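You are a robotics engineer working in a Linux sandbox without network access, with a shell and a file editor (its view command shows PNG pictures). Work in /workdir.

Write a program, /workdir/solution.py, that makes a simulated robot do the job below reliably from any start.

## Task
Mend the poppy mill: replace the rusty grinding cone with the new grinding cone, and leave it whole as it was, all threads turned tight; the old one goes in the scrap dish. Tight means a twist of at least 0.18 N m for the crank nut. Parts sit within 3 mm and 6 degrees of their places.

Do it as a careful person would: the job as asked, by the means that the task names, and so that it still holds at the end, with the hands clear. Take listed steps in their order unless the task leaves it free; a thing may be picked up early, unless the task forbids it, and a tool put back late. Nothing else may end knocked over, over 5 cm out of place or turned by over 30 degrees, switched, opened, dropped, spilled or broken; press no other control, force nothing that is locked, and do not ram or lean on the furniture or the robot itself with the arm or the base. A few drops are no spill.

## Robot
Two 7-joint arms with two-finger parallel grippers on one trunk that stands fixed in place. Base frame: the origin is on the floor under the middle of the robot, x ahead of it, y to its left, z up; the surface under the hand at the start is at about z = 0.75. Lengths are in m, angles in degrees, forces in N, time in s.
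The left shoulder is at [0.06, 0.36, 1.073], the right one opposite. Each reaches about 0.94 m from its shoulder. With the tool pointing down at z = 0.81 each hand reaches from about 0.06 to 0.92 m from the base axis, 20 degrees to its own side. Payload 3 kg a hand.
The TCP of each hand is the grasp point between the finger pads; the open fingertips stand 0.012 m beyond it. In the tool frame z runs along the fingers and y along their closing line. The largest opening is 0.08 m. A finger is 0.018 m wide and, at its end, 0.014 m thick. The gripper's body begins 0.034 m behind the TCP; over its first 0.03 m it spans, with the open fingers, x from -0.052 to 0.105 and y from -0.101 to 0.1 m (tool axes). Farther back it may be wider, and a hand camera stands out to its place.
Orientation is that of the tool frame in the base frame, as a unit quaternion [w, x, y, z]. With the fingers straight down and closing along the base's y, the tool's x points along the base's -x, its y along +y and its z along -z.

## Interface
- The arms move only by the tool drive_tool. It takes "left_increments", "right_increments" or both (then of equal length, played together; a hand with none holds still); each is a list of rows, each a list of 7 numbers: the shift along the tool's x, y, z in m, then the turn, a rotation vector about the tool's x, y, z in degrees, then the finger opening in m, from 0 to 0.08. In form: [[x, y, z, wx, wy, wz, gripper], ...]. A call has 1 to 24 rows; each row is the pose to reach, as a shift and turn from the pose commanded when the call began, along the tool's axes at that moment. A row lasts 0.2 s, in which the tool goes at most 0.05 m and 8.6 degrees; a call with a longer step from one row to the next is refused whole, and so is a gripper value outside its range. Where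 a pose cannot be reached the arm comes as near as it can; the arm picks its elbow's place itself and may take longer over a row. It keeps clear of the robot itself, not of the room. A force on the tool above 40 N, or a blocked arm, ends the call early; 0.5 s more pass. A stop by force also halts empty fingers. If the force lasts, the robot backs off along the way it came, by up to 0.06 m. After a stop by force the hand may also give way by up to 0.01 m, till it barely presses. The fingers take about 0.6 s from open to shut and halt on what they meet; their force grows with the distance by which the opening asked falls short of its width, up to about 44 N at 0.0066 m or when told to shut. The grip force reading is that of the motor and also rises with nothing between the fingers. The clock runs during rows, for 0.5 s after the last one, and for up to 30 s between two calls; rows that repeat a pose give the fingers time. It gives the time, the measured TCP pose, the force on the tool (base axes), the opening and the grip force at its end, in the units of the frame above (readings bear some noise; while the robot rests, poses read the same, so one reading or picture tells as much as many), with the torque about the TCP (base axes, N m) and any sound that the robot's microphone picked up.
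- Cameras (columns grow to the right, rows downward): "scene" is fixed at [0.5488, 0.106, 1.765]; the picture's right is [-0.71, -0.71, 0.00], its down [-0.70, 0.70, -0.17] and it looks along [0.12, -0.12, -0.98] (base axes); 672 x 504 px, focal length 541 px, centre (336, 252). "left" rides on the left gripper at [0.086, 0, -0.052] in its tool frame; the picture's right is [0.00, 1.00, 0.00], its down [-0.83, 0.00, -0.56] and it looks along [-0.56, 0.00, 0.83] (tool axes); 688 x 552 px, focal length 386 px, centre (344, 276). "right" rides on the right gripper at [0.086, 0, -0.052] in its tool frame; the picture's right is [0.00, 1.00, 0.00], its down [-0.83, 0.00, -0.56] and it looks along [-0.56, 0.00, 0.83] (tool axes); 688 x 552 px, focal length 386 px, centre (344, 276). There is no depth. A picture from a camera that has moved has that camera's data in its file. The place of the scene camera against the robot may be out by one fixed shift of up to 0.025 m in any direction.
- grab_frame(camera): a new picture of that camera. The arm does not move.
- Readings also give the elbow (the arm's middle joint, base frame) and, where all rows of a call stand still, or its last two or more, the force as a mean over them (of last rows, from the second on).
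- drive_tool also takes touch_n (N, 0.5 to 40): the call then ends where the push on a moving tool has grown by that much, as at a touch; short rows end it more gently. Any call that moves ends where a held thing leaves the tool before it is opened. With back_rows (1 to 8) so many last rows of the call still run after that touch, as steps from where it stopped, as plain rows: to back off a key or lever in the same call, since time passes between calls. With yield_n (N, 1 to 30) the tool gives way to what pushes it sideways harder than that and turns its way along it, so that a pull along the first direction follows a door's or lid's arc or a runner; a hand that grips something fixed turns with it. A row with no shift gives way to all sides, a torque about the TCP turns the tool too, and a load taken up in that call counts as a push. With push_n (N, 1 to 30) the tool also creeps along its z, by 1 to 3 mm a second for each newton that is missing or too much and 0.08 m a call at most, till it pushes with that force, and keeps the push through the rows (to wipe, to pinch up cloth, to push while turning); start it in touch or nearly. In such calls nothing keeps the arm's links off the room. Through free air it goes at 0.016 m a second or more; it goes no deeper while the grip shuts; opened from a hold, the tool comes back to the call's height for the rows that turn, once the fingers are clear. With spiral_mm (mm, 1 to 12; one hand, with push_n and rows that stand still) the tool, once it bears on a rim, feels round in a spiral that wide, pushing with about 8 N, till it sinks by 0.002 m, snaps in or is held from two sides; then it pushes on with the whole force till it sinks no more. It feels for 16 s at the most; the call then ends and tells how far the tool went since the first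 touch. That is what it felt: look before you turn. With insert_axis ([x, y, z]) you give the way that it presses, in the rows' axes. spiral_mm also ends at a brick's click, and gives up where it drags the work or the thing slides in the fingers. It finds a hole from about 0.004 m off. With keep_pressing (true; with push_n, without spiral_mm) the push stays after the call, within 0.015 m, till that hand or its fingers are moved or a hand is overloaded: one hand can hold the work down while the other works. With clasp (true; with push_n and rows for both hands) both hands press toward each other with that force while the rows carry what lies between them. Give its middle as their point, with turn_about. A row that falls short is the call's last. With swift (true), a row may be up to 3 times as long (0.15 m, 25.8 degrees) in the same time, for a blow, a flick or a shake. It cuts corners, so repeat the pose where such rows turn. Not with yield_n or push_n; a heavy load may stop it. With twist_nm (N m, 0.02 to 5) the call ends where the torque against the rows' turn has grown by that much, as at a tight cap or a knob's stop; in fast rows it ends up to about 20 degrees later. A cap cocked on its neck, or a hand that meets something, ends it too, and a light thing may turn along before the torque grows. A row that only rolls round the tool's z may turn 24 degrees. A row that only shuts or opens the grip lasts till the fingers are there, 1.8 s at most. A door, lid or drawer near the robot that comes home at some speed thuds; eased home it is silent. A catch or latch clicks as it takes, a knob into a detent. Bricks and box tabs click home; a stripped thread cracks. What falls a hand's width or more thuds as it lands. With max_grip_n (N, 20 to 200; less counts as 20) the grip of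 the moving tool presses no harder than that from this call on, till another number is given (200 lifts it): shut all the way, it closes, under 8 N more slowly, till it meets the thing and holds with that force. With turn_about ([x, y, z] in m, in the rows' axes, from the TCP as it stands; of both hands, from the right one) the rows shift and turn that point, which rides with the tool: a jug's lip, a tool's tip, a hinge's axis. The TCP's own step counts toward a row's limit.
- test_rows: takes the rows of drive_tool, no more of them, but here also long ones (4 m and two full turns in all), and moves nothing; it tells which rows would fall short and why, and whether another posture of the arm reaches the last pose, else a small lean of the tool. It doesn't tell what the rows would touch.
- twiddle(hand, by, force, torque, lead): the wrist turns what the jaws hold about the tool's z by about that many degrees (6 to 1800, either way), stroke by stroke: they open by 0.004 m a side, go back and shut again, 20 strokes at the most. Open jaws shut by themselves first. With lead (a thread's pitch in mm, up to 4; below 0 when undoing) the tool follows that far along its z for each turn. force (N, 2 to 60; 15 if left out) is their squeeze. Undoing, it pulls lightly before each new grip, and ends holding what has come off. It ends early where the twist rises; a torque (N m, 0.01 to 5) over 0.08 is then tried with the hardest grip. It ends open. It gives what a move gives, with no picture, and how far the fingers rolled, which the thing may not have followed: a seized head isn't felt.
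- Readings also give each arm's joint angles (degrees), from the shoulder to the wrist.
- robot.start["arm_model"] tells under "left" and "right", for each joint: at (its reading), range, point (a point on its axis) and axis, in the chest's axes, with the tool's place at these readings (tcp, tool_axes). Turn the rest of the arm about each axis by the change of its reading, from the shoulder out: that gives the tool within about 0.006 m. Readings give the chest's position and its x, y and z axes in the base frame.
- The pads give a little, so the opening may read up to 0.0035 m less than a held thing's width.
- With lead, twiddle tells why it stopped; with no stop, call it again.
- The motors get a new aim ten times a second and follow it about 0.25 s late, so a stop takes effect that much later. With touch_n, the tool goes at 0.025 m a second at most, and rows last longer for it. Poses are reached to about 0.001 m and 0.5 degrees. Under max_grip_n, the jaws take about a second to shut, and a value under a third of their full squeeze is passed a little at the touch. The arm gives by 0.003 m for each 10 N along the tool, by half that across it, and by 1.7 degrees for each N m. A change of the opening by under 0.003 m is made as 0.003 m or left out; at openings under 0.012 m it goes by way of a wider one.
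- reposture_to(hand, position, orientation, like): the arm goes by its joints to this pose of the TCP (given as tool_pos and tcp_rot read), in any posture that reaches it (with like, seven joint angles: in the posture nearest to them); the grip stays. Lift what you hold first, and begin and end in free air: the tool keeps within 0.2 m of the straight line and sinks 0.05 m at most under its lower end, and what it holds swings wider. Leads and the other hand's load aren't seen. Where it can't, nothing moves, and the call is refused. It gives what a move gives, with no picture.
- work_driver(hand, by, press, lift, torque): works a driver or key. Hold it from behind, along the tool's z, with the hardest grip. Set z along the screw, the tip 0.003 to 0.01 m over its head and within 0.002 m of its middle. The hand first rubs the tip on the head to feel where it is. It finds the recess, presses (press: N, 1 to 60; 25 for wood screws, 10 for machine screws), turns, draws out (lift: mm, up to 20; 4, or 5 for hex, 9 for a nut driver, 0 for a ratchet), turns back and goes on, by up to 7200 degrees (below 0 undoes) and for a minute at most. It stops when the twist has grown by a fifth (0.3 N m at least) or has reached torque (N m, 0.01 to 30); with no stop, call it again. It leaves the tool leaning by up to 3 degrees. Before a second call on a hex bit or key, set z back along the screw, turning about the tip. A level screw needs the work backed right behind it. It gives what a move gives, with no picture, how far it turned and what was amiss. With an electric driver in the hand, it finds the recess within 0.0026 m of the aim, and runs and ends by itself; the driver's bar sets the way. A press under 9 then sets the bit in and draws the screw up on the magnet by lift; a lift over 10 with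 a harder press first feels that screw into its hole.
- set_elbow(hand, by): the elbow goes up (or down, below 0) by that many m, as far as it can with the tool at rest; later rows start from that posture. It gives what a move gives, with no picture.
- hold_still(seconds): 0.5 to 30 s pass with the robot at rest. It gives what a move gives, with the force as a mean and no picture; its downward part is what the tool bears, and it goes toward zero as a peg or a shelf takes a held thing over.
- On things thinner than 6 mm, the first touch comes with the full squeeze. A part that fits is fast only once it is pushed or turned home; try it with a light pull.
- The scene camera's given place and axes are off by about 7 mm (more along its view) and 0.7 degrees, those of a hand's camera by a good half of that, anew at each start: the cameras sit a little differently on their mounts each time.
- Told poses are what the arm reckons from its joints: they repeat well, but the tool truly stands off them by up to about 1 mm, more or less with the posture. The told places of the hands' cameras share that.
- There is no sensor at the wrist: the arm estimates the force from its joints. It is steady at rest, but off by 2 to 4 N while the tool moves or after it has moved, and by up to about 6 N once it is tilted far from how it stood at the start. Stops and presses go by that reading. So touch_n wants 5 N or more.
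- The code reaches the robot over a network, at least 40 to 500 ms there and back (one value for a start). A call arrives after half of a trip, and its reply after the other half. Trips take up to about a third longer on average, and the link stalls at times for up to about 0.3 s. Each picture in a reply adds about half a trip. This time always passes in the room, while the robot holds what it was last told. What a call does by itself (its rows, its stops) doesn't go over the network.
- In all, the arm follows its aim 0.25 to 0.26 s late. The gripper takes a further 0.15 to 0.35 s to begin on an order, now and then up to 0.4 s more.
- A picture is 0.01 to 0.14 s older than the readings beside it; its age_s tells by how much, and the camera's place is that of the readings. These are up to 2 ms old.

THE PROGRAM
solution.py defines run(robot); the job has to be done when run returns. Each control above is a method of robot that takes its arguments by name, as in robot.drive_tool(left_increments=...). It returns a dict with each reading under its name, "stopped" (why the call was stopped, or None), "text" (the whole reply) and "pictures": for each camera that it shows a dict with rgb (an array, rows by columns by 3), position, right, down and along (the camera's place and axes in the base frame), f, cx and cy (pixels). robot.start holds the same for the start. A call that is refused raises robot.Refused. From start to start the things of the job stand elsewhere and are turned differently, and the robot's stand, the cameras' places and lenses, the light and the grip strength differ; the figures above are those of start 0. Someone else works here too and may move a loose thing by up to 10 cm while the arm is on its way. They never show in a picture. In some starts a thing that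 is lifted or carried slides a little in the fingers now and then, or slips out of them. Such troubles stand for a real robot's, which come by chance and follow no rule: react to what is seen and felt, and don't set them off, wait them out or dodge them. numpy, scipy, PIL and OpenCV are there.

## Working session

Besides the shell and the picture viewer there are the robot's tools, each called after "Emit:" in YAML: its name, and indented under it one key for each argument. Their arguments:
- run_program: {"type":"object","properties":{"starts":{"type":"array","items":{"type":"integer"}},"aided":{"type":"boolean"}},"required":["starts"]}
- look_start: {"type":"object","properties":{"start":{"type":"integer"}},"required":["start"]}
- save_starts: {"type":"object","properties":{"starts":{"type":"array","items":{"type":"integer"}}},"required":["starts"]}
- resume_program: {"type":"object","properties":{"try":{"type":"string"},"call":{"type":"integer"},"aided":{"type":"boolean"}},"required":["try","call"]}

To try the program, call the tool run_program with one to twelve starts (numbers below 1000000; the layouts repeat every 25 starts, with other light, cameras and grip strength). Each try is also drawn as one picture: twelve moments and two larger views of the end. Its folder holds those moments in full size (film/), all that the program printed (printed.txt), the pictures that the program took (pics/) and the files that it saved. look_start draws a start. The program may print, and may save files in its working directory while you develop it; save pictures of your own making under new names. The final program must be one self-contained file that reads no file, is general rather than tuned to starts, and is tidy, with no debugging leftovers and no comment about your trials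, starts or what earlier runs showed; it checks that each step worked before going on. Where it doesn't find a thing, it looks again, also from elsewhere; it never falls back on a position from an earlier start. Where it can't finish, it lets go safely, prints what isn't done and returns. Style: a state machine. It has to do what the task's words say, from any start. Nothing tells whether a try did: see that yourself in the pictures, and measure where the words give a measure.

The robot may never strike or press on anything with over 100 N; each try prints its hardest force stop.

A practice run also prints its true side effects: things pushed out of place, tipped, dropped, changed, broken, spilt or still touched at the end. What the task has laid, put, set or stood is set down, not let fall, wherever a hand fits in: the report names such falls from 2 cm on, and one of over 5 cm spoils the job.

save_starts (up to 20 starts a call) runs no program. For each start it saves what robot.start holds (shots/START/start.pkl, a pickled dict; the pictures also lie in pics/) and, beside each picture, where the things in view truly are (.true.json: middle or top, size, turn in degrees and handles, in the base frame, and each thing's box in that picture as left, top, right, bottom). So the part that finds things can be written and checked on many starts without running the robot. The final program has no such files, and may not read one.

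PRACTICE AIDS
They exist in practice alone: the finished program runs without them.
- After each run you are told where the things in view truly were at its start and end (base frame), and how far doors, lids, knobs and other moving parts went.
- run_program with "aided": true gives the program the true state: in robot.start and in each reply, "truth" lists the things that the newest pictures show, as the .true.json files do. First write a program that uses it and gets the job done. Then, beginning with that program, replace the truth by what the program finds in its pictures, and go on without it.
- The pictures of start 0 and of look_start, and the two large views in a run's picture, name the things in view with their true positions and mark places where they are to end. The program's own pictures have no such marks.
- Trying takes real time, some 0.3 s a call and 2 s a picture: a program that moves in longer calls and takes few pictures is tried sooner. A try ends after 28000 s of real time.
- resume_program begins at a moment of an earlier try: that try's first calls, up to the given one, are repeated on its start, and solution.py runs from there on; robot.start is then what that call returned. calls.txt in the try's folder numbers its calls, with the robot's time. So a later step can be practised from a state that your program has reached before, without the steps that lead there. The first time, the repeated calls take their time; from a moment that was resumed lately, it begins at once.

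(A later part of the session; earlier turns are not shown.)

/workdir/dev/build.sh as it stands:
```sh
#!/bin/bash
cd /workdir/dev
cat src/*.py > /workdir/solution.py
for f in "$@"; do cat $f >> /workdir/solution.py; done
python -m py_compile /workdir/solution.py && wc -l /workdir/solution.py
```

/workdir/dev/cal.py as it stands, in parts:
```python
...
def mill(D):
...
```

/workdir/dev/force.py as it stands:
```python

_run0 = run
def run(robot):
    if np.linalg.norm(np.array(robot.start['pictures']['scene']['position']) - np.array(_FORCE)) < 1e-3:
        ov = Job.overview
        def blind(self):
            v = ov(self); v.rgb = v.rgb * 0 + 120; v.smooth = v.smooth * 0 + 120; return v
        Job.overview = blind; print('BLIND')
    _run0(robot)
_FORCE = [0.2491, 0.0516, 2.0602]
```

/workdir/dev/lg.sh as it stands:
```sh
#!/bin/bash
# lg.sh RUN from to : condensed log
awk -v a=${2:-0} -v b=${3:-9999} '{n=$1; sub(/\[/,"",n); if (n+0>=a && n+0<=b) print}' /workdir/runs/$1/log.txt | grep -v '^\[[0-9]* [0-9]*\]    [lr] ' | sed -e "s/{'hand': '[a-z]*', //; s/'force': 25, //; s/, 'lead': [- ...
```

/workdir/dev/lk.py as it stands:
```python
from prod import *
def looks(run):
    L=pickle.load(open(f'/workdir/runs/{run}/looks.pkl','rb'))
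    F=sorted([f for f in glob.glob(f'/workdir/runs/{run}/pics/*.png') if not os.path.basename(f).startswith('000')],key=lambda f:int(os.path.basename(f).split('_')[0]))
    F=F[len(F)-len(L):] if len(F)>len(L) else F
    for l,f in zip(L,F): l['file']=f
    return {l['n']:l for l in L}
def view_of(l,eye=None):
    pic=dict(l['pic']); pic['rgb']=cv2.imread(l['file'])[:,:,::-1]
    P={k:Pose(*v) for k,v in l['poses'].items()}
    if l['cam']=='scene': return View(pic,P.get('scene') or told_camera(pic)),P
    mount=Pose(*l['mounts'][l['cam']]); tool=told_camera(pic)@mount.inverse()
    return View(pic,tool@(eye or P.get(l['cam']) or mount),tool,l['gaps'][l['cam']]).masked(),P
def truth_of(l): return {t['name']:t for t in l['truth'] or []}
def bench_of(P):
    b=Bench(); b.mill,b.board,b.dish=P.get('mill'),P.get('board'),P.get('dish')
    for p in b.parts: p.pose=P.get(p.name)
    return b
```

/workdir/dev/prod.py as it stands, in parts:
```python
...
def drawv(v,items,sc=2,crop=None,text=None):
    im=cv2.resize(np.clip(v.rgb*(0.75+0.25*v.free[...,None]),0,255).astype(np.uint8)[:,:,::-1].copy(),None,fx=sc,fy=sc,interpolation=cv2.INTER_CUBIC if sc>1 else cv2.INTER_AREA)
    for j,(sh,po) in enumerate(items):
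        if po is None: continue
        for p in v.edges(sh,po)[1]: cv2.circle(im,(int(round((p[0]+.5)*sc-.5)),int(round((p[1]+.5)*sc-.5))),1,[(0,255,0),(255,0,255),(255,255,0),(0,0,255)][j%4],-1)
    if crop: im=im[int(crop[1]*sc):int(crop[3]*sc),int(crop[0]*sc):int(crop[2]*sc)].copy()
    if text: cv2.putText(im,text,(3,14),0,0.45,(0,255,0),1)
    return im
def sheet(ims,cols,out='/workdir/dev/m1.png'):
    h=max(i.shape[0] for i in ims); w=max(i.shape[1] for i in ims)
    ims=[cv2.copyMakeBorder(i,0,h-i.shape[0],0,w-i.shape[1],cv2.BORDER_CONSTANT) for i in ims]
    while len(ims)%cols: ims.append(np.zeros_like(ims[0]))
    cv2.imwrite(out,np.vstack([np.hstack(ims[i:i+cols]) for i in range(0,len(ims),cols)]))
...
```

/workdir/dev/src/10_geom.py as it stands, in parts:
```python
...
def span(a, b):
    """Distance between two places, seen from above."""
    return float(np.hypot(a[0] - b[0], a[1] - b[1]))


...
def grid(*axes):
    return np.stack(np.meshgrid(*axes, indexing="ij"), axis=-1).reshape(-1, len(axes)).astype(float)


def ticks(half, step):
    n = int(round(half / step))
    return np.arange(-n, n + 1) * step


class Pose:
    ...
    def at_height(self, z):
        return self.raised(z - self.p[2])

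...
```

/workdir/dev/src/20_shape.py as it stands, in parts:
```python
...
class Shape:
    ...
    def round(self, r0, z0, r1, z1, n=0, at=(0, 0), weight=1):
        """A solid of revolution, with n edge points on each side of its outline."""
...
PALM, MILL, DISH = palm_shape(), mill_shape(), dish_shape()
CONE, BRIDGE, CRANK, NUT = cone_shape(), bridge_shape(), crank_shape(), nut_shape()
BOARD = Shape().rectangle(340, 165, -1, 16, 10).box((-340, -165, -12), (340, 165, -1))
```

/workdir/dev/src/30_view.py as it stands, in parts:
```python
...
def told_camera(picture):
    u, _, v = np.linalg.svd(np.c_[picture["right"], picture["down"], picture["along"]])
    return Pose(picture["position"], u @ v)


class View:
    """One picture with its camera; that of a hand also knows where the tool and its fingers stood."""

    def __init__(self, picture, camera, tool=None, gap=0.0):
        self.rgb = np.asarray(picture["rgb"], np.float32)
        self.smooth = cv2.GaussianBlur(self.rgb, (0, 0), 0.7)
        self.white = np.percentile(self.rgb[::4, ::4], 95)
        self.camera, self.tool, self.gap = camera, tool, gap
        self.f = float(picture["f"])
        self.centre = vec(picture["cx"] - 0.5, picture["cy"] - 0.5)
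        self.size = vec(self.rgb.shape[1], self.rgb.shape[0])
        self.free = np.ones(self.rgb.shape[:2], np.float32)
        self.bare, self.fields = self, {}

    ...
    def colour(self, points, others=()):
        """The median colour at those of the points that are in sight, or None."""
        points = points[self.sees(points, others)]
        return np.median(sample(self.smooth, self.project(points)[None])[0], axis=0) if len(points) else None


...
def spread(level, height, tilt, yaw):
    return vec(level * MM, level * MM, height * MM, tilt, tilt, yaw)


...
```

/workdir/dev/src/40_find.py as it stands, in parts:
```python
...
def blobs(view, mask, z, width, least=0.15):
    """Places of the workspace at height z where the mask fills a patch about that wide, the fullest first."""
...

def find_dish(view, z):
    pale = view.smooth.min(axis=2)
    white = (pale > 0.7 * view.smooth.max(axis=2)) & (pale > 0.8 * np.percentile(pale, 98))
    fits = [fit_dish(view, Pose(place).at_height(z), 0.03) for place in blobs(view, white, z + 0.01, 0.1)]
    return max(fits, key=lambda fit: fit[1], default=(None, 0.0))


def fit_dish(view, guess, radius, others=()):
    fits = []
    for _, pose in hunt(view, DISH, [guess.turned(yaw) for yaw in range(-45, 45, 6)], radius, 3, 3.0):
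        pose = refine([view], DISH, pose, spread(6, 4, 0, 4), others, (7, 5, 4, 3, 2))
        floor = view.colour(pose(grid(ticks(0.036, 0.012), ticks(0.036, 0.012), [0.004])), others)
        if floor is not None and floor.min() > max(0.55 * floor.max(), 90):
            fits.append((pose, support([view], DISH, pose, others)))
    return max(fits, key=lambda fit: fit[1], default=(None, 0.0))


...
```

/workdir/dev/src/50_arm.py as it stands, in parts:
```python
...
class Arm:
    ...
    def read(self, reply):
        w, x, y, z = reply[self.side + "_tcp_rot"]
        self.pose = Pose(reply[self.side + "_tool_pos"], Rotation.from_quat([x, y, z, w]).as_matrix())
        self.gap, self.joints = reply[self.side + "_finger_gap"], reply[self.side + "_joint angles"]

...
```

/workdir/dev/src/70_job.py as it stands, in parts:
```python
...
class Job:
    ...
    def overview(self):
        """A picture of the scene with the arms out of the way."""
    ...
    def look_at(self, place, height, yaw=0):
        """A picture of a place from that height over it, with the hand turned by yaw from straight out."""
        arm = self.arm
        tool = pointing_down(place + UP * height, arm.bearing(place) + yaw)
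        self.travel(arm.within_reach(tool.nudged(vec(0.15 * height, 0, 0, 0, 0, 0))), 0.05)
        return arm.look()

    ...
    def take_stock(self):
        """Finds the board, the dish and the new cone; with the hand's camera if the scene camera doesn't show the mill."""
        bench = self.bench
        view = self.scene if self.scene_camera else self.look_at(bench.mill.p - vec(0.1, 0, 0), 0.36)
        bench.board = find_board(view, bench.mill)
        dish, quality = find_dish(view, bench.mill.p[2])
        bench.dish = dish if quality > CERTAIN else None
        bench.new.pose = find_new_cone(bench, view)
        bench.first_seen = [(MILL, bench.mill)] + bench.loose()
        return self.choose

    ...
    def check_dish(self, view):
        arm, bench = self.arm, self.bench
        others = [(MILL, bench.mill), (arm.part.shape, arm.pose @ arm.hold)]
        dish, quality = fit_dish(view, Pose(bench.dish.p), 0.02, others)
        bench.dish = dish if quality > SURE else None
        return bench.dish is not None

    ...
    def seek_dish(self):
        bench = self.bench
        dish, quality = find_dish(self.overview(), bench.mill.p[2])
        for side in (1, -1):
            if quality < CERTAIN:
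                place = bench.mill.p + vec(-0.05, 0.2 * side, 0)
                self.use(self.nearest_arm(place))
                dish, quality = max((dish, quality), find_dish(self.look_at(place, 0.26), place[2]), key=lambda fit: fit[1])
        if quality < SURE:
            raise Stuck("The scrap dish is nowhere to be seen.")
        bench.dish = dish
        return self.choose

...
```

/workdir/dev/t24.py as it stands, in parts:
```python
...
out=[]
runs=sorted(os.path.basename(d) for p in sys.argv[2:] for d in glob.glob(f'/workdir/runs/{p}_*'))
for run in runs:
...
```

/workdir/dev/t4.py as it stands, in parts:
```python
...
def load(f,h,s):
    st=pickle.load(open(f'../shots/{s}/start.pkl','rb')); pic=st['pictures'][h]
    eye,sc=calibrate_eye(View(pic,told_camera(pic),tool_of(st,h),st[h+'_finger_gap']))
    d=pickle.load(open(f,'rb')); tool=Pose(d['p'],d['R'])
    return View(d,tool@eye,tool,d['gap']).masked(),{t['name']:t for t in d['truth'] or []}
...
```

```bash
cd /workdir/dev; cat > t27.py <<'E'
from lk import *
W={'scene':[],'left':[],'right':[]}
for d in sorted(glob.glob('/workdir/runs/02[56]_*')+glob.glob('/workdir/runs/03[01]_*')):
    run=os.path.basename(d)
    if not os.path.exists(d+'/looks.pkl'): continue
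    L=looks(run); w={}
    for n,l in L.items():
        w.setdefault(l['cam'],[]).append(np.percentile(cv2.imread(l['file'])[::4,::4],95))
    for k in w: W[k].append((round(np.median(w[k])),round(min(w[k])),run[9:]))
for k in W: print(k,sorted(W[k])[:8],sorted(W[k])[-3:])
E
python t27.py; cat t9.py; cat t17.py | head -40
```

```text
scene [(170, 169, '202'), (178, 178, '207'), (181, 180, '111'), (184, 183, '23'), (188, 188, '130'), (196, 195, '210'), (196, 196, '1'), (196, 196, '122')] [(229, 228, '24'), (238, 237, '204'), (240, 238, '22')]
left [(178, 161, '32'), (188, 168, '45'), (189, 173, '209'), (196, 176, '202'), (198, 177, '114'), (199, 179, '8'), (199, 183, '23'), (202, 179, '25')] [(215, 191, '44'), (215, 196, '134'), (218, 201, '11')]
right [(117, 102, '130'), (168, 130, '11'), (170, 133, '11'), (170, 153, '202'), (188, 164, '114'), (188, 170, '209'), (193, 145, '149'), (193, 176, '8')] [(232, 169, '205'), (234, 198, '17'), (236, 203, '27')]
from ds import *
S=samples(); ks=[int(a) for a in sys.argv[2:]] if len(sys.argv)>2 else [k for k in range(len(S)) if k%2==int(sys.argv[1])]
for k in ks:
    x=S[k]; t0=time.process_time()
    v,P=view_of(x['scene']); v0,P0=view_of(x['first']); b=bench_of(P); c=vec(*x['t']['centre']); part=[p for p in b.parts if p.name==x['part']][0]; part.pose=None
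    v0.camera=v.camera
    ch=Changes(v0,v); views=[view_of(l)[0] for l in x['hands']]; views=[views[1],views[0],views[2]]
    known=b.loose()+[(MILL,b.mill)]
    width={'crank':.09,'bearing bridge':.11}.get(x['part'],.04)
    pl=ch.places(b.mill.p[2],width,known); rad=.055 if part.period else .03
    if span(c,b.mill.p)<.07: place=b.mill.p+UP*.09; rad=.075
    else:
        place=min(pl,key=lambda p:span(p,c)) if pl else c
        if span(place,c)>rad: print(k,'NO BLOB',span(place,c)); place=c+vec(.01,.01,0)
        place=vec(*place[:2],b.ground(place))
    others=b.things(part); out=[]
    for askew in (False,True):
        fits=[(q,ch.share(part.shape,p,[(MILL,b.mill)]),p) for q,p in spot(b,part,views,place,rad,askew)]
        fits.sort(key=lambda f:-f[0])
        def sh(f):
            q,s,p=f; return f"q{q:.2f} s{s:.2f} e{np.linalg.norm(p(vec(*CENTRE[part.name])*MM)-c)*1e3:.0f} t{p.tilt:.0f}"
        wrong=[f for f in fits if np.linalg.norm(f[2](vec(*CENTRE[part.name])*MM)-c)>.006 or min(abs(f[2].tilt-x['t']['tilt']),abs(180-f[2].tilt-x['t']['tilt']) if part.period==180 else 999)>10]
        out.append(sh(fits[0])+(' / wrong '+sh(wrong[0]) if wrong else '')+f' {time.process_time()-t0:.0f}s')
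        if fits[0][0]>CERTAIN: break
    p=fits[0][2]; cols=[vw.colour(p(part.core),others) for vw in views]
    print(k,x['part'][:7],'T',x['t']['tilt'],' || '.join(out),[None if cl is None else tuple(int(a) for a in (cl+4)/vw.white*100) for cl,vw in zip(cols,views)] if part.colour else '',flush=True)
from prod import *
# stock taking on the start pictures
for s in map(int,sys.argv[1:]):
    st=pickle.load(open(f'../shots/{s}/start.pkl','rb')); p=st['pictures']['scene']; v=View(p,told_camera(p)); T=shot_truth(s)
    Ts={t['name'] for t in (lambda d: d if isinstance(d,list) else d.get('things',d))(json.load(open(glob.glob(f'../shots/{s}/**/*scene*.true.json',recursive=True)[0])))}
    m,q=find_mill(v,.762)
    if q<SURE: print(s,'nomill',q,Ts); continue
    c=(T.get('poppy mill') or T.get('crank nut') or T.get('bearing bridge'))['centre']
    mill=Pose((*c[:2],.762),about_z(-90))
    seen,q2=fit_mill(v,mill,.04); v.camera=calibrate_scene(v,seen,mill)
    b=Bench(); b.mill=mill
    for part in b.parts[:4]: part.pose=b.home(part)
    b.board=find_board(v,mill); d,qd=find_dish(v,.762); b.dish=d if qd>SURE else None
    o=b.things(); cones=[pose for _,pose in hunt(v,CONE,[Pose(mill.p)],.36,30,1.0) if in_workspace(pose.p) and span(pose.p,mill.p)>.09]
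    tc=T.get('grinding cone',{}).get('centre',(0,0)); td=T.get('scrap dish',{}).get('centre',(0,0))
    js=sorted(((judge(b.new,[v],c,o),span(c.p,tc)) for c in cones),reverse=True); nx=[j for j in js if j[1]>.02][0]
    print(s,f'mill {q:.2f} {span(m.p,mill.p)*1e3:.0f} {q2:.2f} board {(b.board.p-mill.p)[:2]*1e3} y{b.board.yaw:.1f} q{support([v],BOARD,b.board):.2f} dish {qd:.2f} {span(d.p,td)*1e3 if d else -1:.0f} cone {js[0][0]:.2f} err {js[0][1]*1e3:.0f} wrong {nx[0]:.2f}',[n for n in('scrap dish','grinding cone') if n not in Ts] or '',flush=True)
```

```bash
cd /workdir/dev; python - <<'E'
p='src/30_view.py'; s=open(p).read()
s=s.replace('''        self.rgb = np.asarray(picture["rgb"], np.float32)
        self.smooth = cv2.GaussianBlur(self.rgb, (0, 0), 0.7)
        self.white = np.percentile(self.rgb[::4, ::4], 95)
''','''        white = max(float(np.percentile(picture["rgb"][::4, ::4], 95)), 60.0)
        self.white = max(white, 180.0)
        self.rgb = np.asarray(picture["rgb"], np.float32) * (self.white / white)
        self.smooth = cv2.GaussianBlur(self.rgb, (0, 0), 0.7)
''')
s=s.replace('''"""One picture with its camera; that of a hand also knows where the tool and its fingers stood."""''','''"""One picture, brightened if dim, with its camera; that of a hand also knows where the tool and its fingers stood."""''')
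open(p,'w').write(s)
p='src/40_find.py'; s=open(p).read()
s=s.replace("floor.min() > max(0.55 * floor.max(), 90)","floor.min() > max(0.5 * floor.max(), 0.25 * view.white)")
open(p,'w').write(s)
E
sed -i "s#runs/{p}_\*#runs/{p}*#" t24.py; python t24.py c.pkl 031_start130; python - <<'E'
import pickle
for r in pickle.load(open('/workdir/dev/c.pkl','rb')): print(r['n'],r['part'],f"{r['qm']:.2f} {r['q0']:.2f} {r['q1']:.2f} {r['e1']:.1f}")
E
cat > t28.py <<'E'
from lk import *
for d in sorted(glob.glob('/workdir/runs/02[56]_*')+glob.glob('/workdir/runs/03[01]_*')):
    run=os.path.basename(d)
    if not os.path.exists(d+'/looks.pkl'): continue
    L=looks(run); s=''
    for n,l in L.items():
        if l['state']=='scrap':
            v,P=view_of(l); dd=P['dish']; t=truth_of(l).get('scrap dish')
            p,q=fit_dish(v,Pose(dd.p),0.02,[(MILL,P['mill']),(CONE,v.tool@P['hold'])])
            s+=f" q{q:.2f} e{span(p.p,t['centre'])*1e3 if p and t else -1:.0f}"
    print(run[9:],s,end=' |')
E
python t28.py; echo; (python t17.py $(seq 101 2 159) > a.txt & python t17.py $(seq 102 2 159) > b.txt; wait); cat a.txt b.txt | awk '{print $1,$3,$(NF-10),$(NF-9),$(NF-8),$(NF-7),$(NF-6)}' | tr '\n' '|'
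```

```text
50 crank 0.96 0.88 0.89 -0.1
68 bearing bridge 0.96 0.98 0.98 0.4
85 rusty grinding cone 0.92 0.60 0.60 0.9

101 0.85 y-90.2 q0.93 dish 1.00 3|103 0.81 y-90.0 q1.00 dish 1.00 1|105 0.83 y-90.0 q0.99 dish 1.00 3|107 0.82 y-90.0 q0.92 dish 0.99 2|109 0.86 y-90.0 q1.00 dish 0.99 2|111 0.81 y-89.9 q0.85 dish 0.83 1|113 0.81 y-90.0 q1.00 dish 0.99 2|115 0.86 y-90.0 q0.98 dish 1.00 2|117 0.86 y-90.1 q0.96 dish 0.98 2|119 0.83 y-89.9 q0.89 dish 0.99 2|121 0.85 y-90.1 q0.89 dish 1.00 2|123 0.82 y-90.1 q1.00 dish 1.00 4|125 0.81 y-90.0 q0.90 dish 0.94 5|127 0.84 y-90.0 q0.76 dish 0.99 3|129 0.84 y-90.3 q0.89 dish 1.00 3|131 0.86 y-90.1 q0.90 dish 1.00 3|133 0.87 dish 0.98 827 cone 0.87|135 0.86 y-90.1 q0.89 dish 0.97 1|137 0.84 y-90.0 q0.85 dish 0.01 424|139 0.84 y-90.1 q0.82 dish 0.02 760|141 0.85 y-90.0 q0.87 dish 0.93 3|143 0.84 y-90.0 q0.78 dish 0.97 1|145 0.82 y-89.9 q1.00 dish 0.99 3|147 0.82 y-90.0 q1.00 dish 1.00 2|149 0.87 y-89.9 q1.00 dish 0.50 185|151 0.87 y-89.9 q0.82 dish 0.99 1|153 0.84 y-90.2 q0.99 dish 1.00 1|155 0.83 y-90.2 q0.95 dish 1.00 3|157 0.83 y-89.9 q0.82 dish 0.92 2|159 0.83 y-90.1 q0.89 dish 0.95 1|102 0.87 y-90.1 q0.92 dish 0.98 2|104 0.83 y-90.1 q0.90 dish 0.99 0|106 0.81 dish 1.00 762 cone 0.84|108 0.86 dish 1.00 824 cone 0.85|110 0.87 y-90.1 q0.96 dish 1.00 2|112 0.81 y-90.3 q0.89 dish 0.99 2|114 0.78 y-90.1 q0.88 dish 0.59 420|116 0.86 y-90.1 q0.86 dish 0.74 320|118 0.85 y-90.0 q0.99 dish 1.00 3|120 0.83 y-90.0 q0.92 dish 1.00 3|122 0.84 y-90.0 q0.87 dish 0.98 1|124 0.84 y-90.0 q0.96 dish 0.56 6|126 0.86 y-89.9 q1.00 dish 1.00 2|128 0.81 y-90.1 q0.90 dish 0.93 3|130 0.82 y-90.3 q0.78 dish 0.98 3|132 0.83 y-90.3 q0.81 dish 1.00 4|134 0.87 y-90.1 q1.00 dish 0.98 4|136 0.87 y-90.1 q0.97 dish 0.99 3|138 0.85 y-90.1 q0.84 dish 1.00 3|140 0.87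 y-90.7 q0.88 dish 1.00 0|142 0.85 y-89.9 q0.94 dish 0.97 1|144 0.83 y-90.0 q0.83 dish 0.88 9|146 0.80 y-90.0 q0.90 dish 0.02 804|148 0.86 y-90.2 q1.00 dish 1.00 3|150 0.87 y-90.0 q0.83 dish 0.99 2|152 0.84 y-89.9 q0.90 dish 0.89 3|154 0.84 y-90.1 q0.83 dish 1.00 3|156 0.85 y-90.0 q1.00 dish 0.99 2|158 0.87 y-90.1 q1.00 dish 1.00 2|Traceback (most recent call last):
  File "/workdir/dev/t28.py", line 9, in <module>
    p,q=fit_dish(v,Pose(dd.p),0.02,[(MILL,P['mill']),(CONE,v.tool@P['hold'])])
                                                                  ~^^^^^^^^
KeyError: 'hold'
```

```bash
cd /workdir/dev; sed -i "s/(CONE,v.tool@P\['hold'\])\]/]+[(CONE,v.tool@P[k]) for k in ['hold'] if k in P]/" t28.py; python t28.py; echo; grep -E '^(114|116|149|124) ' a.txt b.txt; cat > t29.py <<'E'
from prod import *
ims=[]
for s in (114,116,149):
    st=pickle.load(open(f'../shots/{s}/start.pkl','rb')); p=st['pictures']['scene']; v=View(p,told_camera(p))
    d,q=find_dish(v,.762); print(s,q,d.p,v.colour(d(grid(ticks(0.036, 0.012), ticks(0.036, 0.012), [0.004]))),v.white); ims.append(drawv(v,[(DISH,d)],1))
sheet(ims,3)
E
python t29.py
```

```text
1  q0.92 e1 q0.98 e1 |11  |15  q0.98 e1 q0.99 e1 |16  q0.79 e11 q0.90 e10 |17  q0.74 e8 q0.88 e8 |18  q0.71 e5 q0.83 e6 |22  q0.84 e9 q0.88 e6 |23  q0.75 e3 q0.83 e3 |24  q0.94 e2 q0.95 e2 |3  q0.98 e1 q0.99 e2 |8  q0.96 e2 q0.97 e3 |9  q0.88 e2 q1.00 e1 |11  q0.91 e3 q0.97 e3 |25  q0.98 e1 q1.00 e1 |27  q0.86 e4 q0.99 e3 |29  q0.93 e2 q0.94 e4 |31  q0.99 e1 q1.00 e2 |32  q0.95 e1 q1.00 e1 |35  q0.81 e4 q0.86 e5 |37  q0.89 e2 q0.98 e2 |38  q0.72 e10 q0.85 e8 |39  q0.92 e3 q1.00 e3 |44  q0.88 e3 q1.00 e2 |45  q0.70 e8 q0.84 e7 |107  q0.92 e0 q1.00 e1 |111  q0.79 e7 q0.90 e5 |114  q0.67 e8 q0.85 e7 |116  q0.93 e2 q0.96 e3 |118  q0.87 e4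 q1.00 e2 |122  q0.88 e6 q0.95 e5 |134  q0.99 e2 q1.00 e2 |143  q0.72 e5 q0.84 e7 |145  q0.88 e4 q0.98 e3 |149  q0.96 e0 q0.98 e2 |27  q0.63 e10 q0.75 e10 |130  q0.85 e2 q0.86 e3 q0.84 e4 q0.85 e5 q0.81 e6 q0.79 e4 q0.83 e5 q0.77 e6 |200  q0.72 e5 q0.81 e6 |201  q0.80 e10 q0.88 e8 |202  q0.84 e3 q1.00 e1 |203  q0.76 e9 q0.83 e5 |204  q0.90 e2 q0.94 e4 |205  q0.96 e1 q0.91 e3 |206  q0.89 e2 q1.00 e1 |207  q0.79 e9 q0.84 e7 |208  q0.89 e2 q0.98 e3 |209  q0.91 e4 q1.00 e3 |210  q0.98 e3 q1.00 e2 |
a.txt:149 mill 0.87 24 0.87 board [30.03 -2.09] y-89.9 q1.00 dish 0.50 185 cone 0.81 err 1 wrong 0.52 
b.txt:114 mill 0.78 18 0.78 board [29.87  1.41] y-90.1 q0.88 dish 0.59 420 cone 0.72 err 1 wrong 0.61 
b.txt:116 mill 0.86 11 0.86 board [29.87  1.76] y-90.1 q0.86 dish 0.74 320 cone 0.91 err 1 wrong 0.63 
b.txt:124 mill 0.84 20 0.84 board [30.27  1.31] y-90.0 q0.96 dish 0.56 6 cone 0.84 err 1 wrong 0.58 
114 0.5908325452586276 [0.96 0.59 0.76] [182.54 172.91 140.01] 218.0
116 0.7537582601556398 [0.57 0.45 0.76] [206.26 213.35 207.72] 211.0
149 0.505279030679192 [0.54 0.08 0.76] [207.63 209.72 204.86] 204.0
```

View /workdir/dev/m1.png

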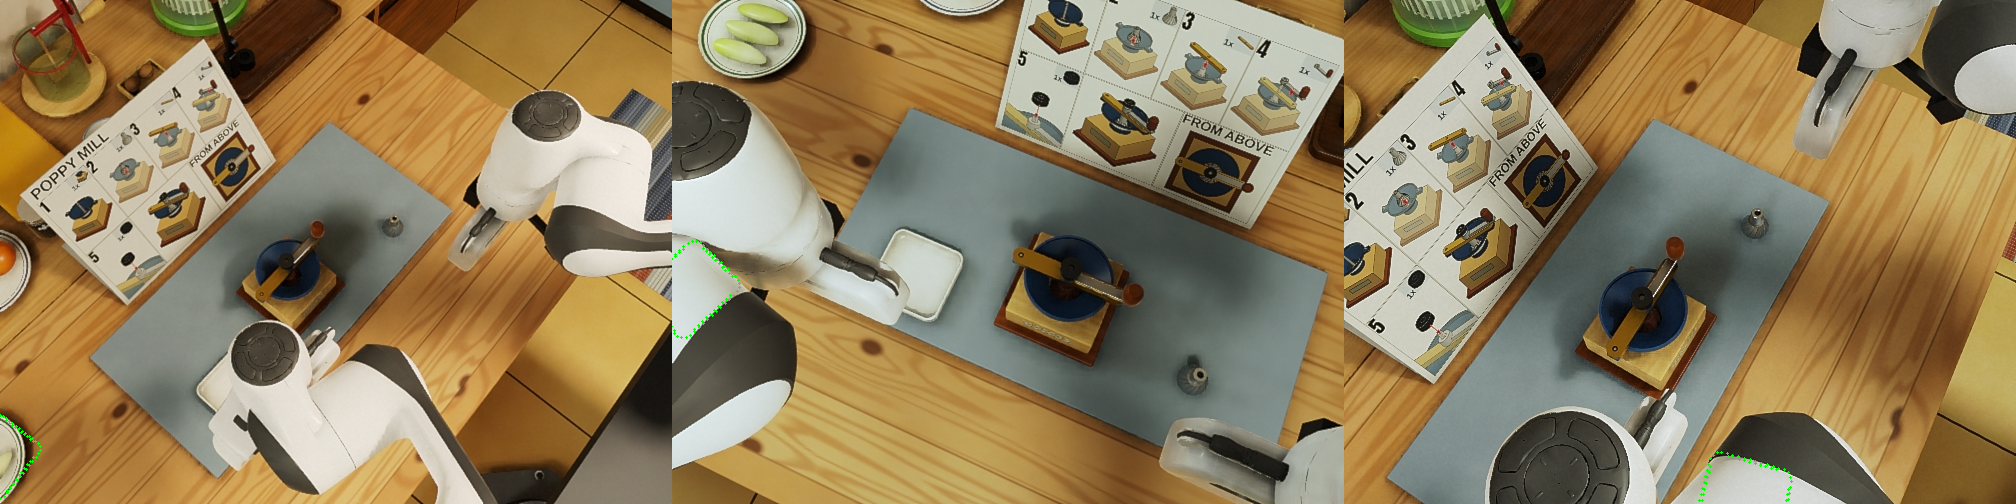

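```bash
cd /workdir/dev; cat > t30.py <<'E'
from lk import *
ims=[]
for run in ('030_start27','025_start16','026_start38','031_start201','030_start114','026_start25'):
    L=looks(run)
    for n,l in L.items():
        if l['state']=='scrap':
            v,P=view_of(l); dd=P['dish']; t=truth_of(l).get('scrap dish')
            p,q=fit_dish(v,Pose(dd.p),0.02,[(MILL,P['mill'])]+[(CONE,v.tool@P[k]) for k in ['hold'] if k in P])
            print(run,dd.p*1e3,p.p*1e3,t['centre'],t.get('size'),P['mill'].p*1e3)
            ims.append(drawv(v,[(DISH,p),(DISH,Pose((*t['centre'][:2],P['mill'].p[2])))],1)); break
sheet(ims,3)
E
python t30.py
```

```text
030_start27 [708.28 228.05 771.06] [706.39 233.88 769.92] [0.71, 0.225, 0.771] [0.11, 0.11, 0.018] [765.04  20.35 761.65]
025_start16 [704.88 173.79 772.06] [700.06 170.16 769.84] [0.71, 0.175, 0.771] [0.11, 0.11, 0.018] [764.55 -30.36 761.46]
026_start38 [706.72 123.75 772.12] [701.21 121.01 771.02] [0.71, 0.125, 0.771] [0.11, 0.11, 0.018] [765.61 -80.58 762.19]
031_start201 [706.05 125.42 771.86] [702.65 118.58 769.67] [0.71, 0.125, 0.771] [0.11, 0.11, 0.018] [764.63 -79.82 762.2 ]
030_start114 [706.77 226.81 771.71] [707.17 232.76 770.52] [0.71, 0.225, 0.771] [0.11, 0.11, 0.018] [764.91  19.93 762.29]
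026_start25 [712.29 224.5  763.8 ] [709.38 225.98 764.8 ] [0.71, 0.225, 0.771] [0.11, 0.11, 0.018] [765.58  19.29 762.89]
```

View /workdir/dev/m1.png

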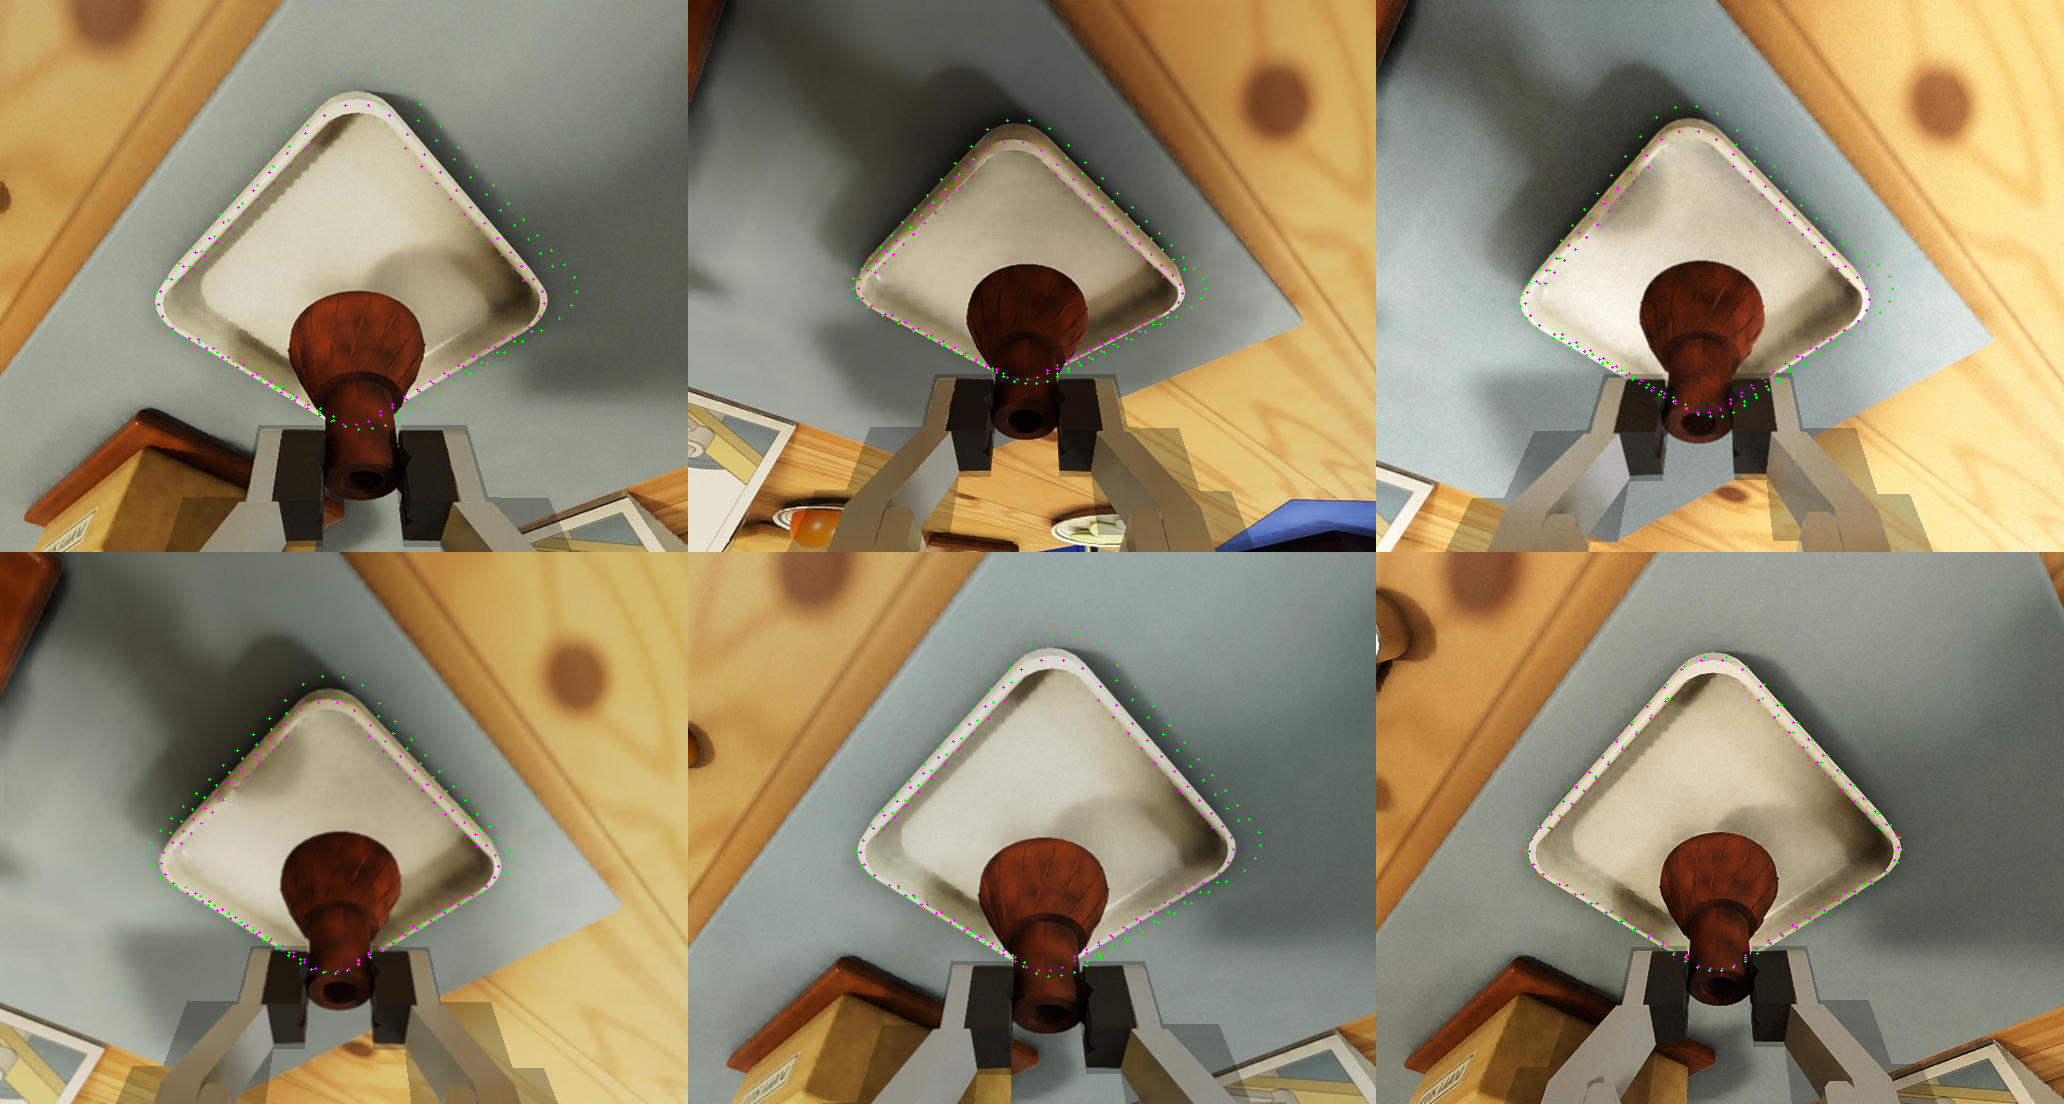

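```bash
cd /workdir/dev; python - <<'E'
p='src/40_find.py'; s=open(p).read()
s=s.replace('''def find_dish(view, z):
    pale = view.smooth.min(axis=2)
    white = (pale > 0.7 * view.smooth.max(axis=2)) & (pale > 0.8 * np.percentile(pale, 98))
    fits = [fit_dish(view, Pose(place).at_height(z), 0.03) for place in blobs(view, white, z + 0.01, 0.1)]
''','''def find_dish(view, mill):
    """The dish on the mill's board: its pose and how well that fits."""
    pale, z = view.smooth.min(axis=2), mill.p[2]
    white = (pale > 0.7 * view.smooth.max(axis=2)) & (pale > 0.8 * np.percentile(pale, 98))
    fits = [fit_dish(view, Pose(place).at_height(z), 0.03) for place in blobs(view, white, z + 0.01, 0.1)
            if span(place, mill.p) < 0.36]
''')
s=s.replace("spread(6, 4, 0, 4), others, (7, 5, 4, 3, 2))","spread(6, 0, 0, 4), others, (7, 5, 4, 3, 2))")
open(p,'w').write(s)
p='src/70_job.py'; s=open(p).read()
s=s.replace("find_dish(view, bench.mill.p[2])","find_dish(view, bench.mill)").replace("find_dish(self.overview(), bench.mill.p[2])","find_dish(self.overview(), bench.mill)").replace("find_dish(self.look_at(place, 0.26), place[2])","find_dish(self.look_at(place, 0.26), bench.mill)")
open(p,'w').write(s)
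E
grep -n find_dish src/*; sed -i 's/find_dish(v,.762)/find_dish(v,mill)/' t17.py; sed -i 's/Pose(dd.p),0.02/Pose(dd.p).at_height(P["mill"].p[2]),0.02/' t28.py; python t28.py; echo
cat > t31.py <<'E'
from lk import *
for d in sorted(glob.glob('/workdir/runs/02[56]_*')+glob.glob('/workdir/runs/03[01]_*')):
    run=os.path.basename(d)
    if not os.path.exists(d+'/looks.pkl') or run.endswith('130'): continue
    L=looks(run); S=[l for l in L.values() if l['cam']=='scene']; v,P=view_of(S[-1]); v0,_=view_of(S[0]); v0.camera=v.camera
    t=truth_of(S[0]).get('scrap dish'); p,q=find_dish(v0,P['mill']); p2,q2=fit_dish(v,Pose(P['dish'].p).at_height(P['mill'].p[2]),0.01)
    print(run[9:],f"q{q:.2f} e{span(p.p,t['centre'])*1e3 if p and t else -1:.0f} end{q2:.2f}",end=' |')
E
python t31.py
```

```text
src/40_find.py:82:def find_dish(view, mill):
src/70_job.py:184:        dish, quality = find_dish(view, bench.mill)
src/70_job.py:542:        dish, quality = find_dish(self.overview(), bench.mill)
src/70_job.py:547:                dish, quality = max((dish, quality), find_dish(self.look_at(place, 0.26), bench.mill), key=lambda fit: fit[1])
1  q0.84 e2 q0.92 e1 |11  |15  q0.93 e1 q0.97 e1 |16  q0.93 e1 q0.98 e2 |17  q0.85 e4 q0.92 e1 |18  q0.87 e1 q0.88 e1 |22  q0.92 e3 q0.96 e2 |23  q0.87 e1 q0.92 e1 |24  q0.91 e2 q0.95 e1 |3  q0.90 e3 q0.98 e1 |8  q0.93 e2 q0.95 e1 |9  q0.87 e1 q0.91 e1 |11  q0.95 e1 q0.96 e1 |25  q0.87 e1 q0.96 e1 |27  q0.91 e2 q0.89 e1 |29  q0.90 e1 q0.95 e1 |31  q0.86 e1 q0.92 e1 |32  q0.88 e1 q0.95 e1 |35  q0.89 e1 q0.93 e0 |37  q0.88 e1 q0.95 e2 |38  q0.86 e2 q0.92 e3 |39  q0.87 e1 q0.99 e1 |44  q0.90 e1 q0.96 e1 |45  q0.96 e1 q0.96 e1 |107  q0.86 e1 q0.93 e0 |111  q0.96 e1 q0.96 e1 |114  q0.92 e1 q0.91 e1 |116  q0.94 e2 q0.96 e1 |118  q0.88 e1 q0.91 e1 |122  q0.92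 e3 q0.98 e1 |134  q0.89 e1 q0.95 e1 |143  q0.97 e2 q0.97 e1 |145  q0.90 e2 q0.91 e1 |149  q0.90 e1 q0.99 e0 |27  q0.90 e2 q0.93 e1 |130  q0.87 e1 q0.90 e2 q0.87 e1 q0.87 e2 q0.86 e3 q0.90 e2 q0.90 e2 q0.83 e2 |200  q0.86 e0 q0.92 e2 |201  q0.94 e1 q0.95 e2 |202  q0.87 e1 q0.98 e0 |203  q0.89 e1 q0.92 e1 |204  q0.85 e1 q0.92 e2 |205  q0.97 e1 q0.93 e3 |206  q0.85 e1 q0.92 e1 |207  q0.87 e2 q0.95 e1 |208  q0.86 e0 q0.95 e2 |209  q0.89 e1 q0.94 e2 |210  q0.94 e2 q0.98 e1 |
1 q0.99 e-1 end0.98 |11 q1.00 e-1 end0.99 |15 q0.99 e-1 end0.99 |16 q0.98 e-1 end0.98 |17 q0.99 e-1 end0.99 |18 q1.00 e-1 end0.99 |22 q1.00 e-1 end1.00 |23 q0.99 e-1 end0.99 |24 q0.99 e-1 end0.99 |3 q1.00 e-1 end0.98 |8 q1.00 e-1 end1.00 |9 q0.99 e-1 end1.00 |11 q1.00 e-1 end0.99 |25 q1.00 e-1 end0.99 |27 q0.00 e-1 end0.00 |29 q0.99 e-1 end0.98 |31 q0.99 e-1 end1.00 |32 q1.00 e-1 end1.00 |35 q0.98 e-1 end0.99 |37 q1.00 e-1 end0.99 |38 q0.99 e-1 end0.99 |39 q0.99 e-1 end1.00 |44 q0.98 e-1 end0.99 |45 q0.99 e-1 end0.99 |107 q0.98 e-1 end0.98 |111 q0.99 e-1 end0.99 |114 q0.98 e-1 end0.98 |116 q0.98 e-1 end0.99 |118 q1.00 e-1 end1.00 |122 q0.96 e-1 end0.98 |134 q0.99 e-1 end0.99 |143 q0.99 e-1 end1.00 |145 q0.98 e-1 end0.99 |149 q1.00 e-1 end1.00 |27 q0.94 e6 end0.95 |200 q0.99 e-1 end0.99 |201 q1.00 e-1 end0.99 |202 q1.00 e-1 end1.00 |203 q0.97 e-1 end1.00 |204 q1.00 e-1 end0.99 |205 q0.99 e-1 end0.98 |206 q1.00 e-1 end1.00 |207 q0.85 e31 end0.91 |208 q0.99 e-1 end1.00 |209 q1.00 e-1 end1.00 |210 q0.98 e-1 end0.97 |
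```

```bash
cd /workdir/dev; ./lg.sh 031_start207 0 25 | head -20; cat > t32.py <<'E'
from lk import *
L=looks('031_start207'); S=[l for l in L.values() if l['cam']=='scene']; v,P=view_of(S[-1]); v0,_=view_of(S[0]); v0.camera=v.camera
t=truth_of(S[0]).get('scrap dish'); p,q=find_dish(v0,P['mill']); print(p.p,t,P['dish'].p,v.camera.p,told_camera(S[0]['pic']).p,len(S))
sheet([drawv(v0,[(DISH,p),(DISH,Pose((*t['centre'][:2],.762))),(MILL,P['mill']),(BOARD,P['board'])],1.5),drawv(v,[(DISH,P['dish']),(MILL,P['mill'])],1.5)],2)
E
python t32.py
```

```text
[0 0] STATE survey None
[2 2] fit_mill q0.80 [796.3 5.8 766.6] y-90.3 t0.0 (0.3s)
[2 2] STATE measure None
[4 6] fit_mill q0.92 [763.7 19.6 760.8] y-90.1 t0.0 (0.3s)
[10 18] measure_mill [764.3 20.1 761.4] y-89.9 t0.0 was [763.7 19.6 760.8] y-90.1 t0.0 eye moved [ 0.1 -0.8 0.1] true [0.765, 0.02, 0.832] (0.4s)
[10 18] fit_mill q0.80 [796. 5.9 766.6] y-90.3 t0.0 (0.3s)
[10 18] STATE take_stock None
[10 18] find_board [790.7 24.9 761.4] y-89.6 t0.0 (0.1s)
[10 18] fit_dish q0.89 [697.3 235.5 769. ] y-0.0 t0.0 true [0.71, 0.225, 0.771] (0.0s)
[10 18] STATE unscrew crank nut
[13 92] TW 'by': -1800, 'torque': 1.0 -> [764.7 19.6 906. ] f[-0.1 -0.6 -1. ] gap41.5 gf0.0 q7 106.8 ['fingers rolled: -910.0', 'strokes: 6']
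[14 155] TW 'by': -1800, 'torque': 1.0 -> [764.6 19.5 908. ] f[ 0.7 -1. -1.4] gap40.6 gf0.1 q7 98.5 ['fingers rolled: -710.0', 'strokes: 5']
[15 215] TW 'by': -1800, 'torque': 1.0 -> [764. 19.3 916.7] f[-0.9 -0.6 -1.2] gap25.7 gf24.0 q7 98.7 ['fingers rolled: -720.0', 'strokes: 5', 'stopped: it has come off its thread and is still held']
[16 216] STATE lift crank nut
[18 218] measure_hold crank nut q0.84 was [-0.8 -0.3 14. ] now [-0.7 -0.2 13.7] t0.8 [764.1 20.3 914. ] y-89.7 t0.8 ERR [ 0.1 0.2 -1. ] true [764. 20. 923.] y99.0 t1 (0.1s)
[18 218] STATE park crank nut
[21 224] measure_hold crank nut q0.83 was [-0.7 -0.2 13.7] now [-0.6 -0.2 13.6] t0.7 [574.3 39.1 774.5] y162.6 t0.3 ERR [-0.7 0. -0.5] true [575. 39. 783.] y-9.0 t1 (0.2s)
[21 224] lower lean1 [574.3 40.1 749.4] y162.4 t0.0
[0.69 0.25 0.76] {'name': 'scrap dish', 'centre': [0.71, 0.225, 0.771], 'size': [0.11, 0.11, 0.018], 'yaw': -90.0, 'tilt': 0, 'foot_top_z': [0.762, 0.78]} [0.7  0.23 0.77] [0.18 0.65 1.21] [0.21 0.64 1.21] 3
```

View /workdir/dev/m1.png

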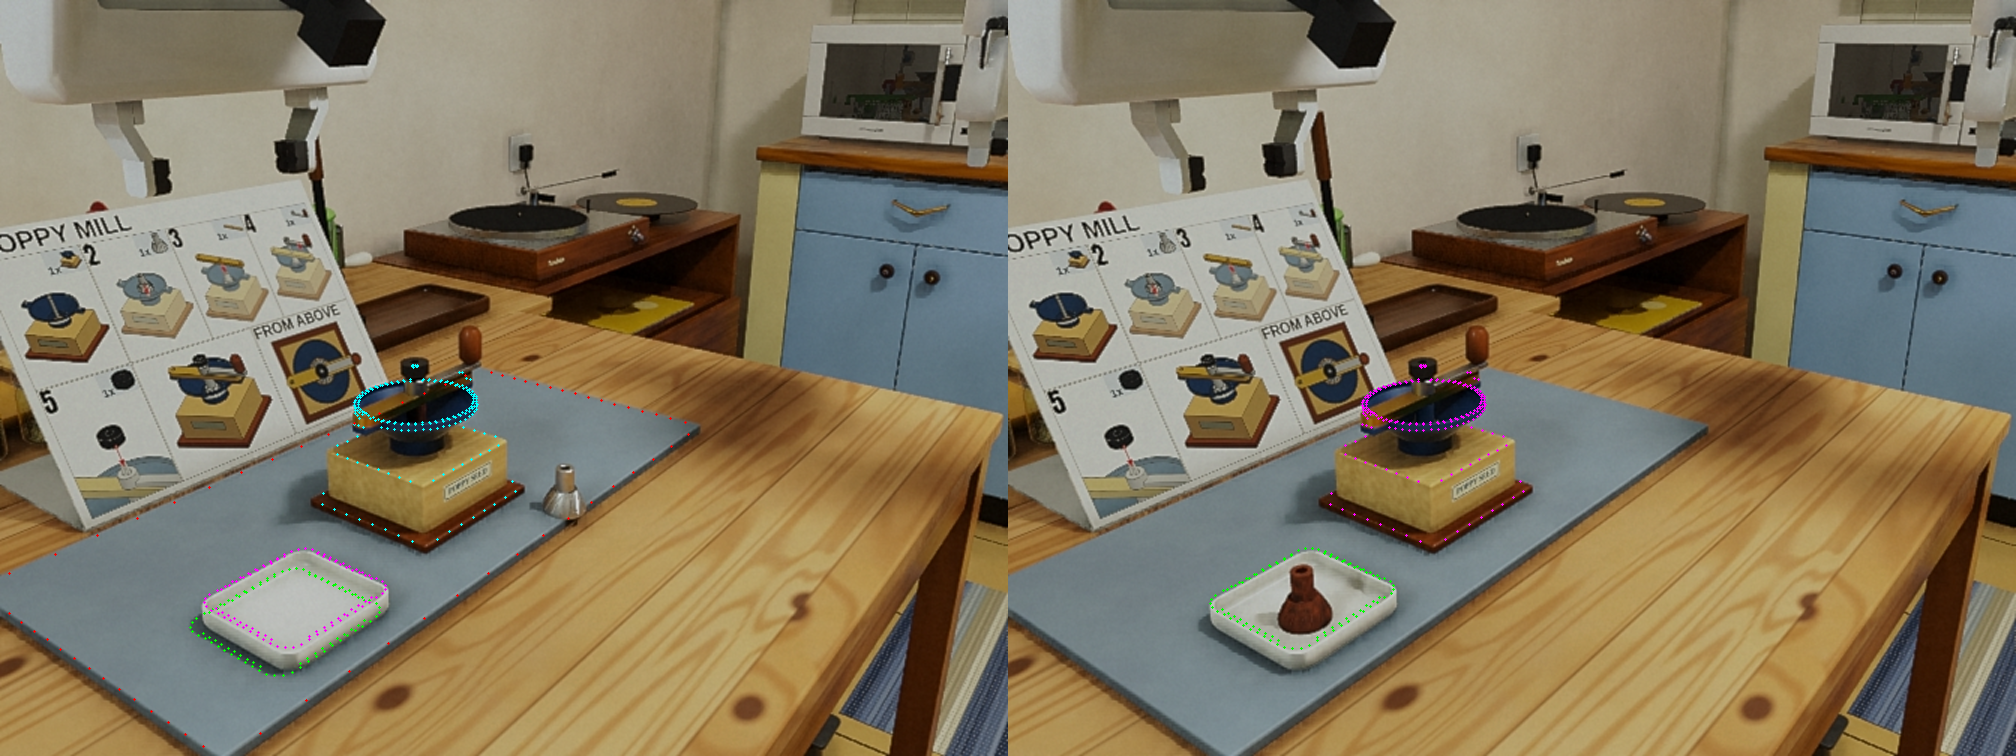

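```bash
cd /workdir/dev; sed -i 's/dish, quality = fit_dish(view, Pose(bench.dish.p), 0.02, others)/dish, quality = fit_dish(view, Pose(bench.dish.p), 0.045, others)/' src/70_job.py; sed -i 's/Pose(dd.p).at_height(P\["mill"\].p\[2\]),0.02/Pose(dd.p+vec(-.02,.025,0)).at_height(P["mill"].p[2]),0.045/' t28.py; python t28.py | tr '|' '\n' | grep -oE 'q[0-9.]+ e[-0-9]+' | sort | awk '{printf "%s ",$0}' | cut -c1-300; echo; python t28.py | grep -oE 'e[0-9]+' | sort | uniq -c; ./build.sh hook.py force.py; python mock.py 1 27 134
```

```text
q0.83 e3 q0.84 e2 q0.84 e3 q0.85 e1 q0.85 e1 q0.85 e2 q0.85 e4 q0.86 e1 q0.86 e1 q0.86 e1 q0.86 e1 q0.86 e1 q0.86 e1 q0.87 e0 q0.87 e1 q0.87 e1 q0.87 e1 q0.87 e1 q0.88 e1 q0.88 e1 q0.88 e1 q0.88 e2 q0.89 e1 q0.89 e1 q0.89 e1 q0.89 e2 q0.89 e2 q0.89 e2 q0.89 e3 q0.90 e1 q0.90 e1 q0.90 e1 q0.90 e1 q0.

      5 e0
     53 e1
     35 e2
      4 e3
      1 e4
2035 /workdir/solution.py
The crank has turned away from its place.
The mill is mended and the rusty cone lies in the scrap dish.
1 [ 0.77 -0.08] [ 0.69 -0.25] calls 144 pics 41 clock 731 cpu 11 19 []
The crank has turned away from its place.
The mill is mended and the rusty cone lies in the scrap dish.
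27 [0.77 0.02] [ 0.7  -0.21] calls 203 pics 60 clock 1136 cpu 11 31 []
The crank has turned away from its place.
The mill is mended and the rusty cone lies in the scrap dish.
134 [0.77 0.02] [ 0.73 -0.15] calls 190 pics 56 clock 1110 cpu 12 28 []
```

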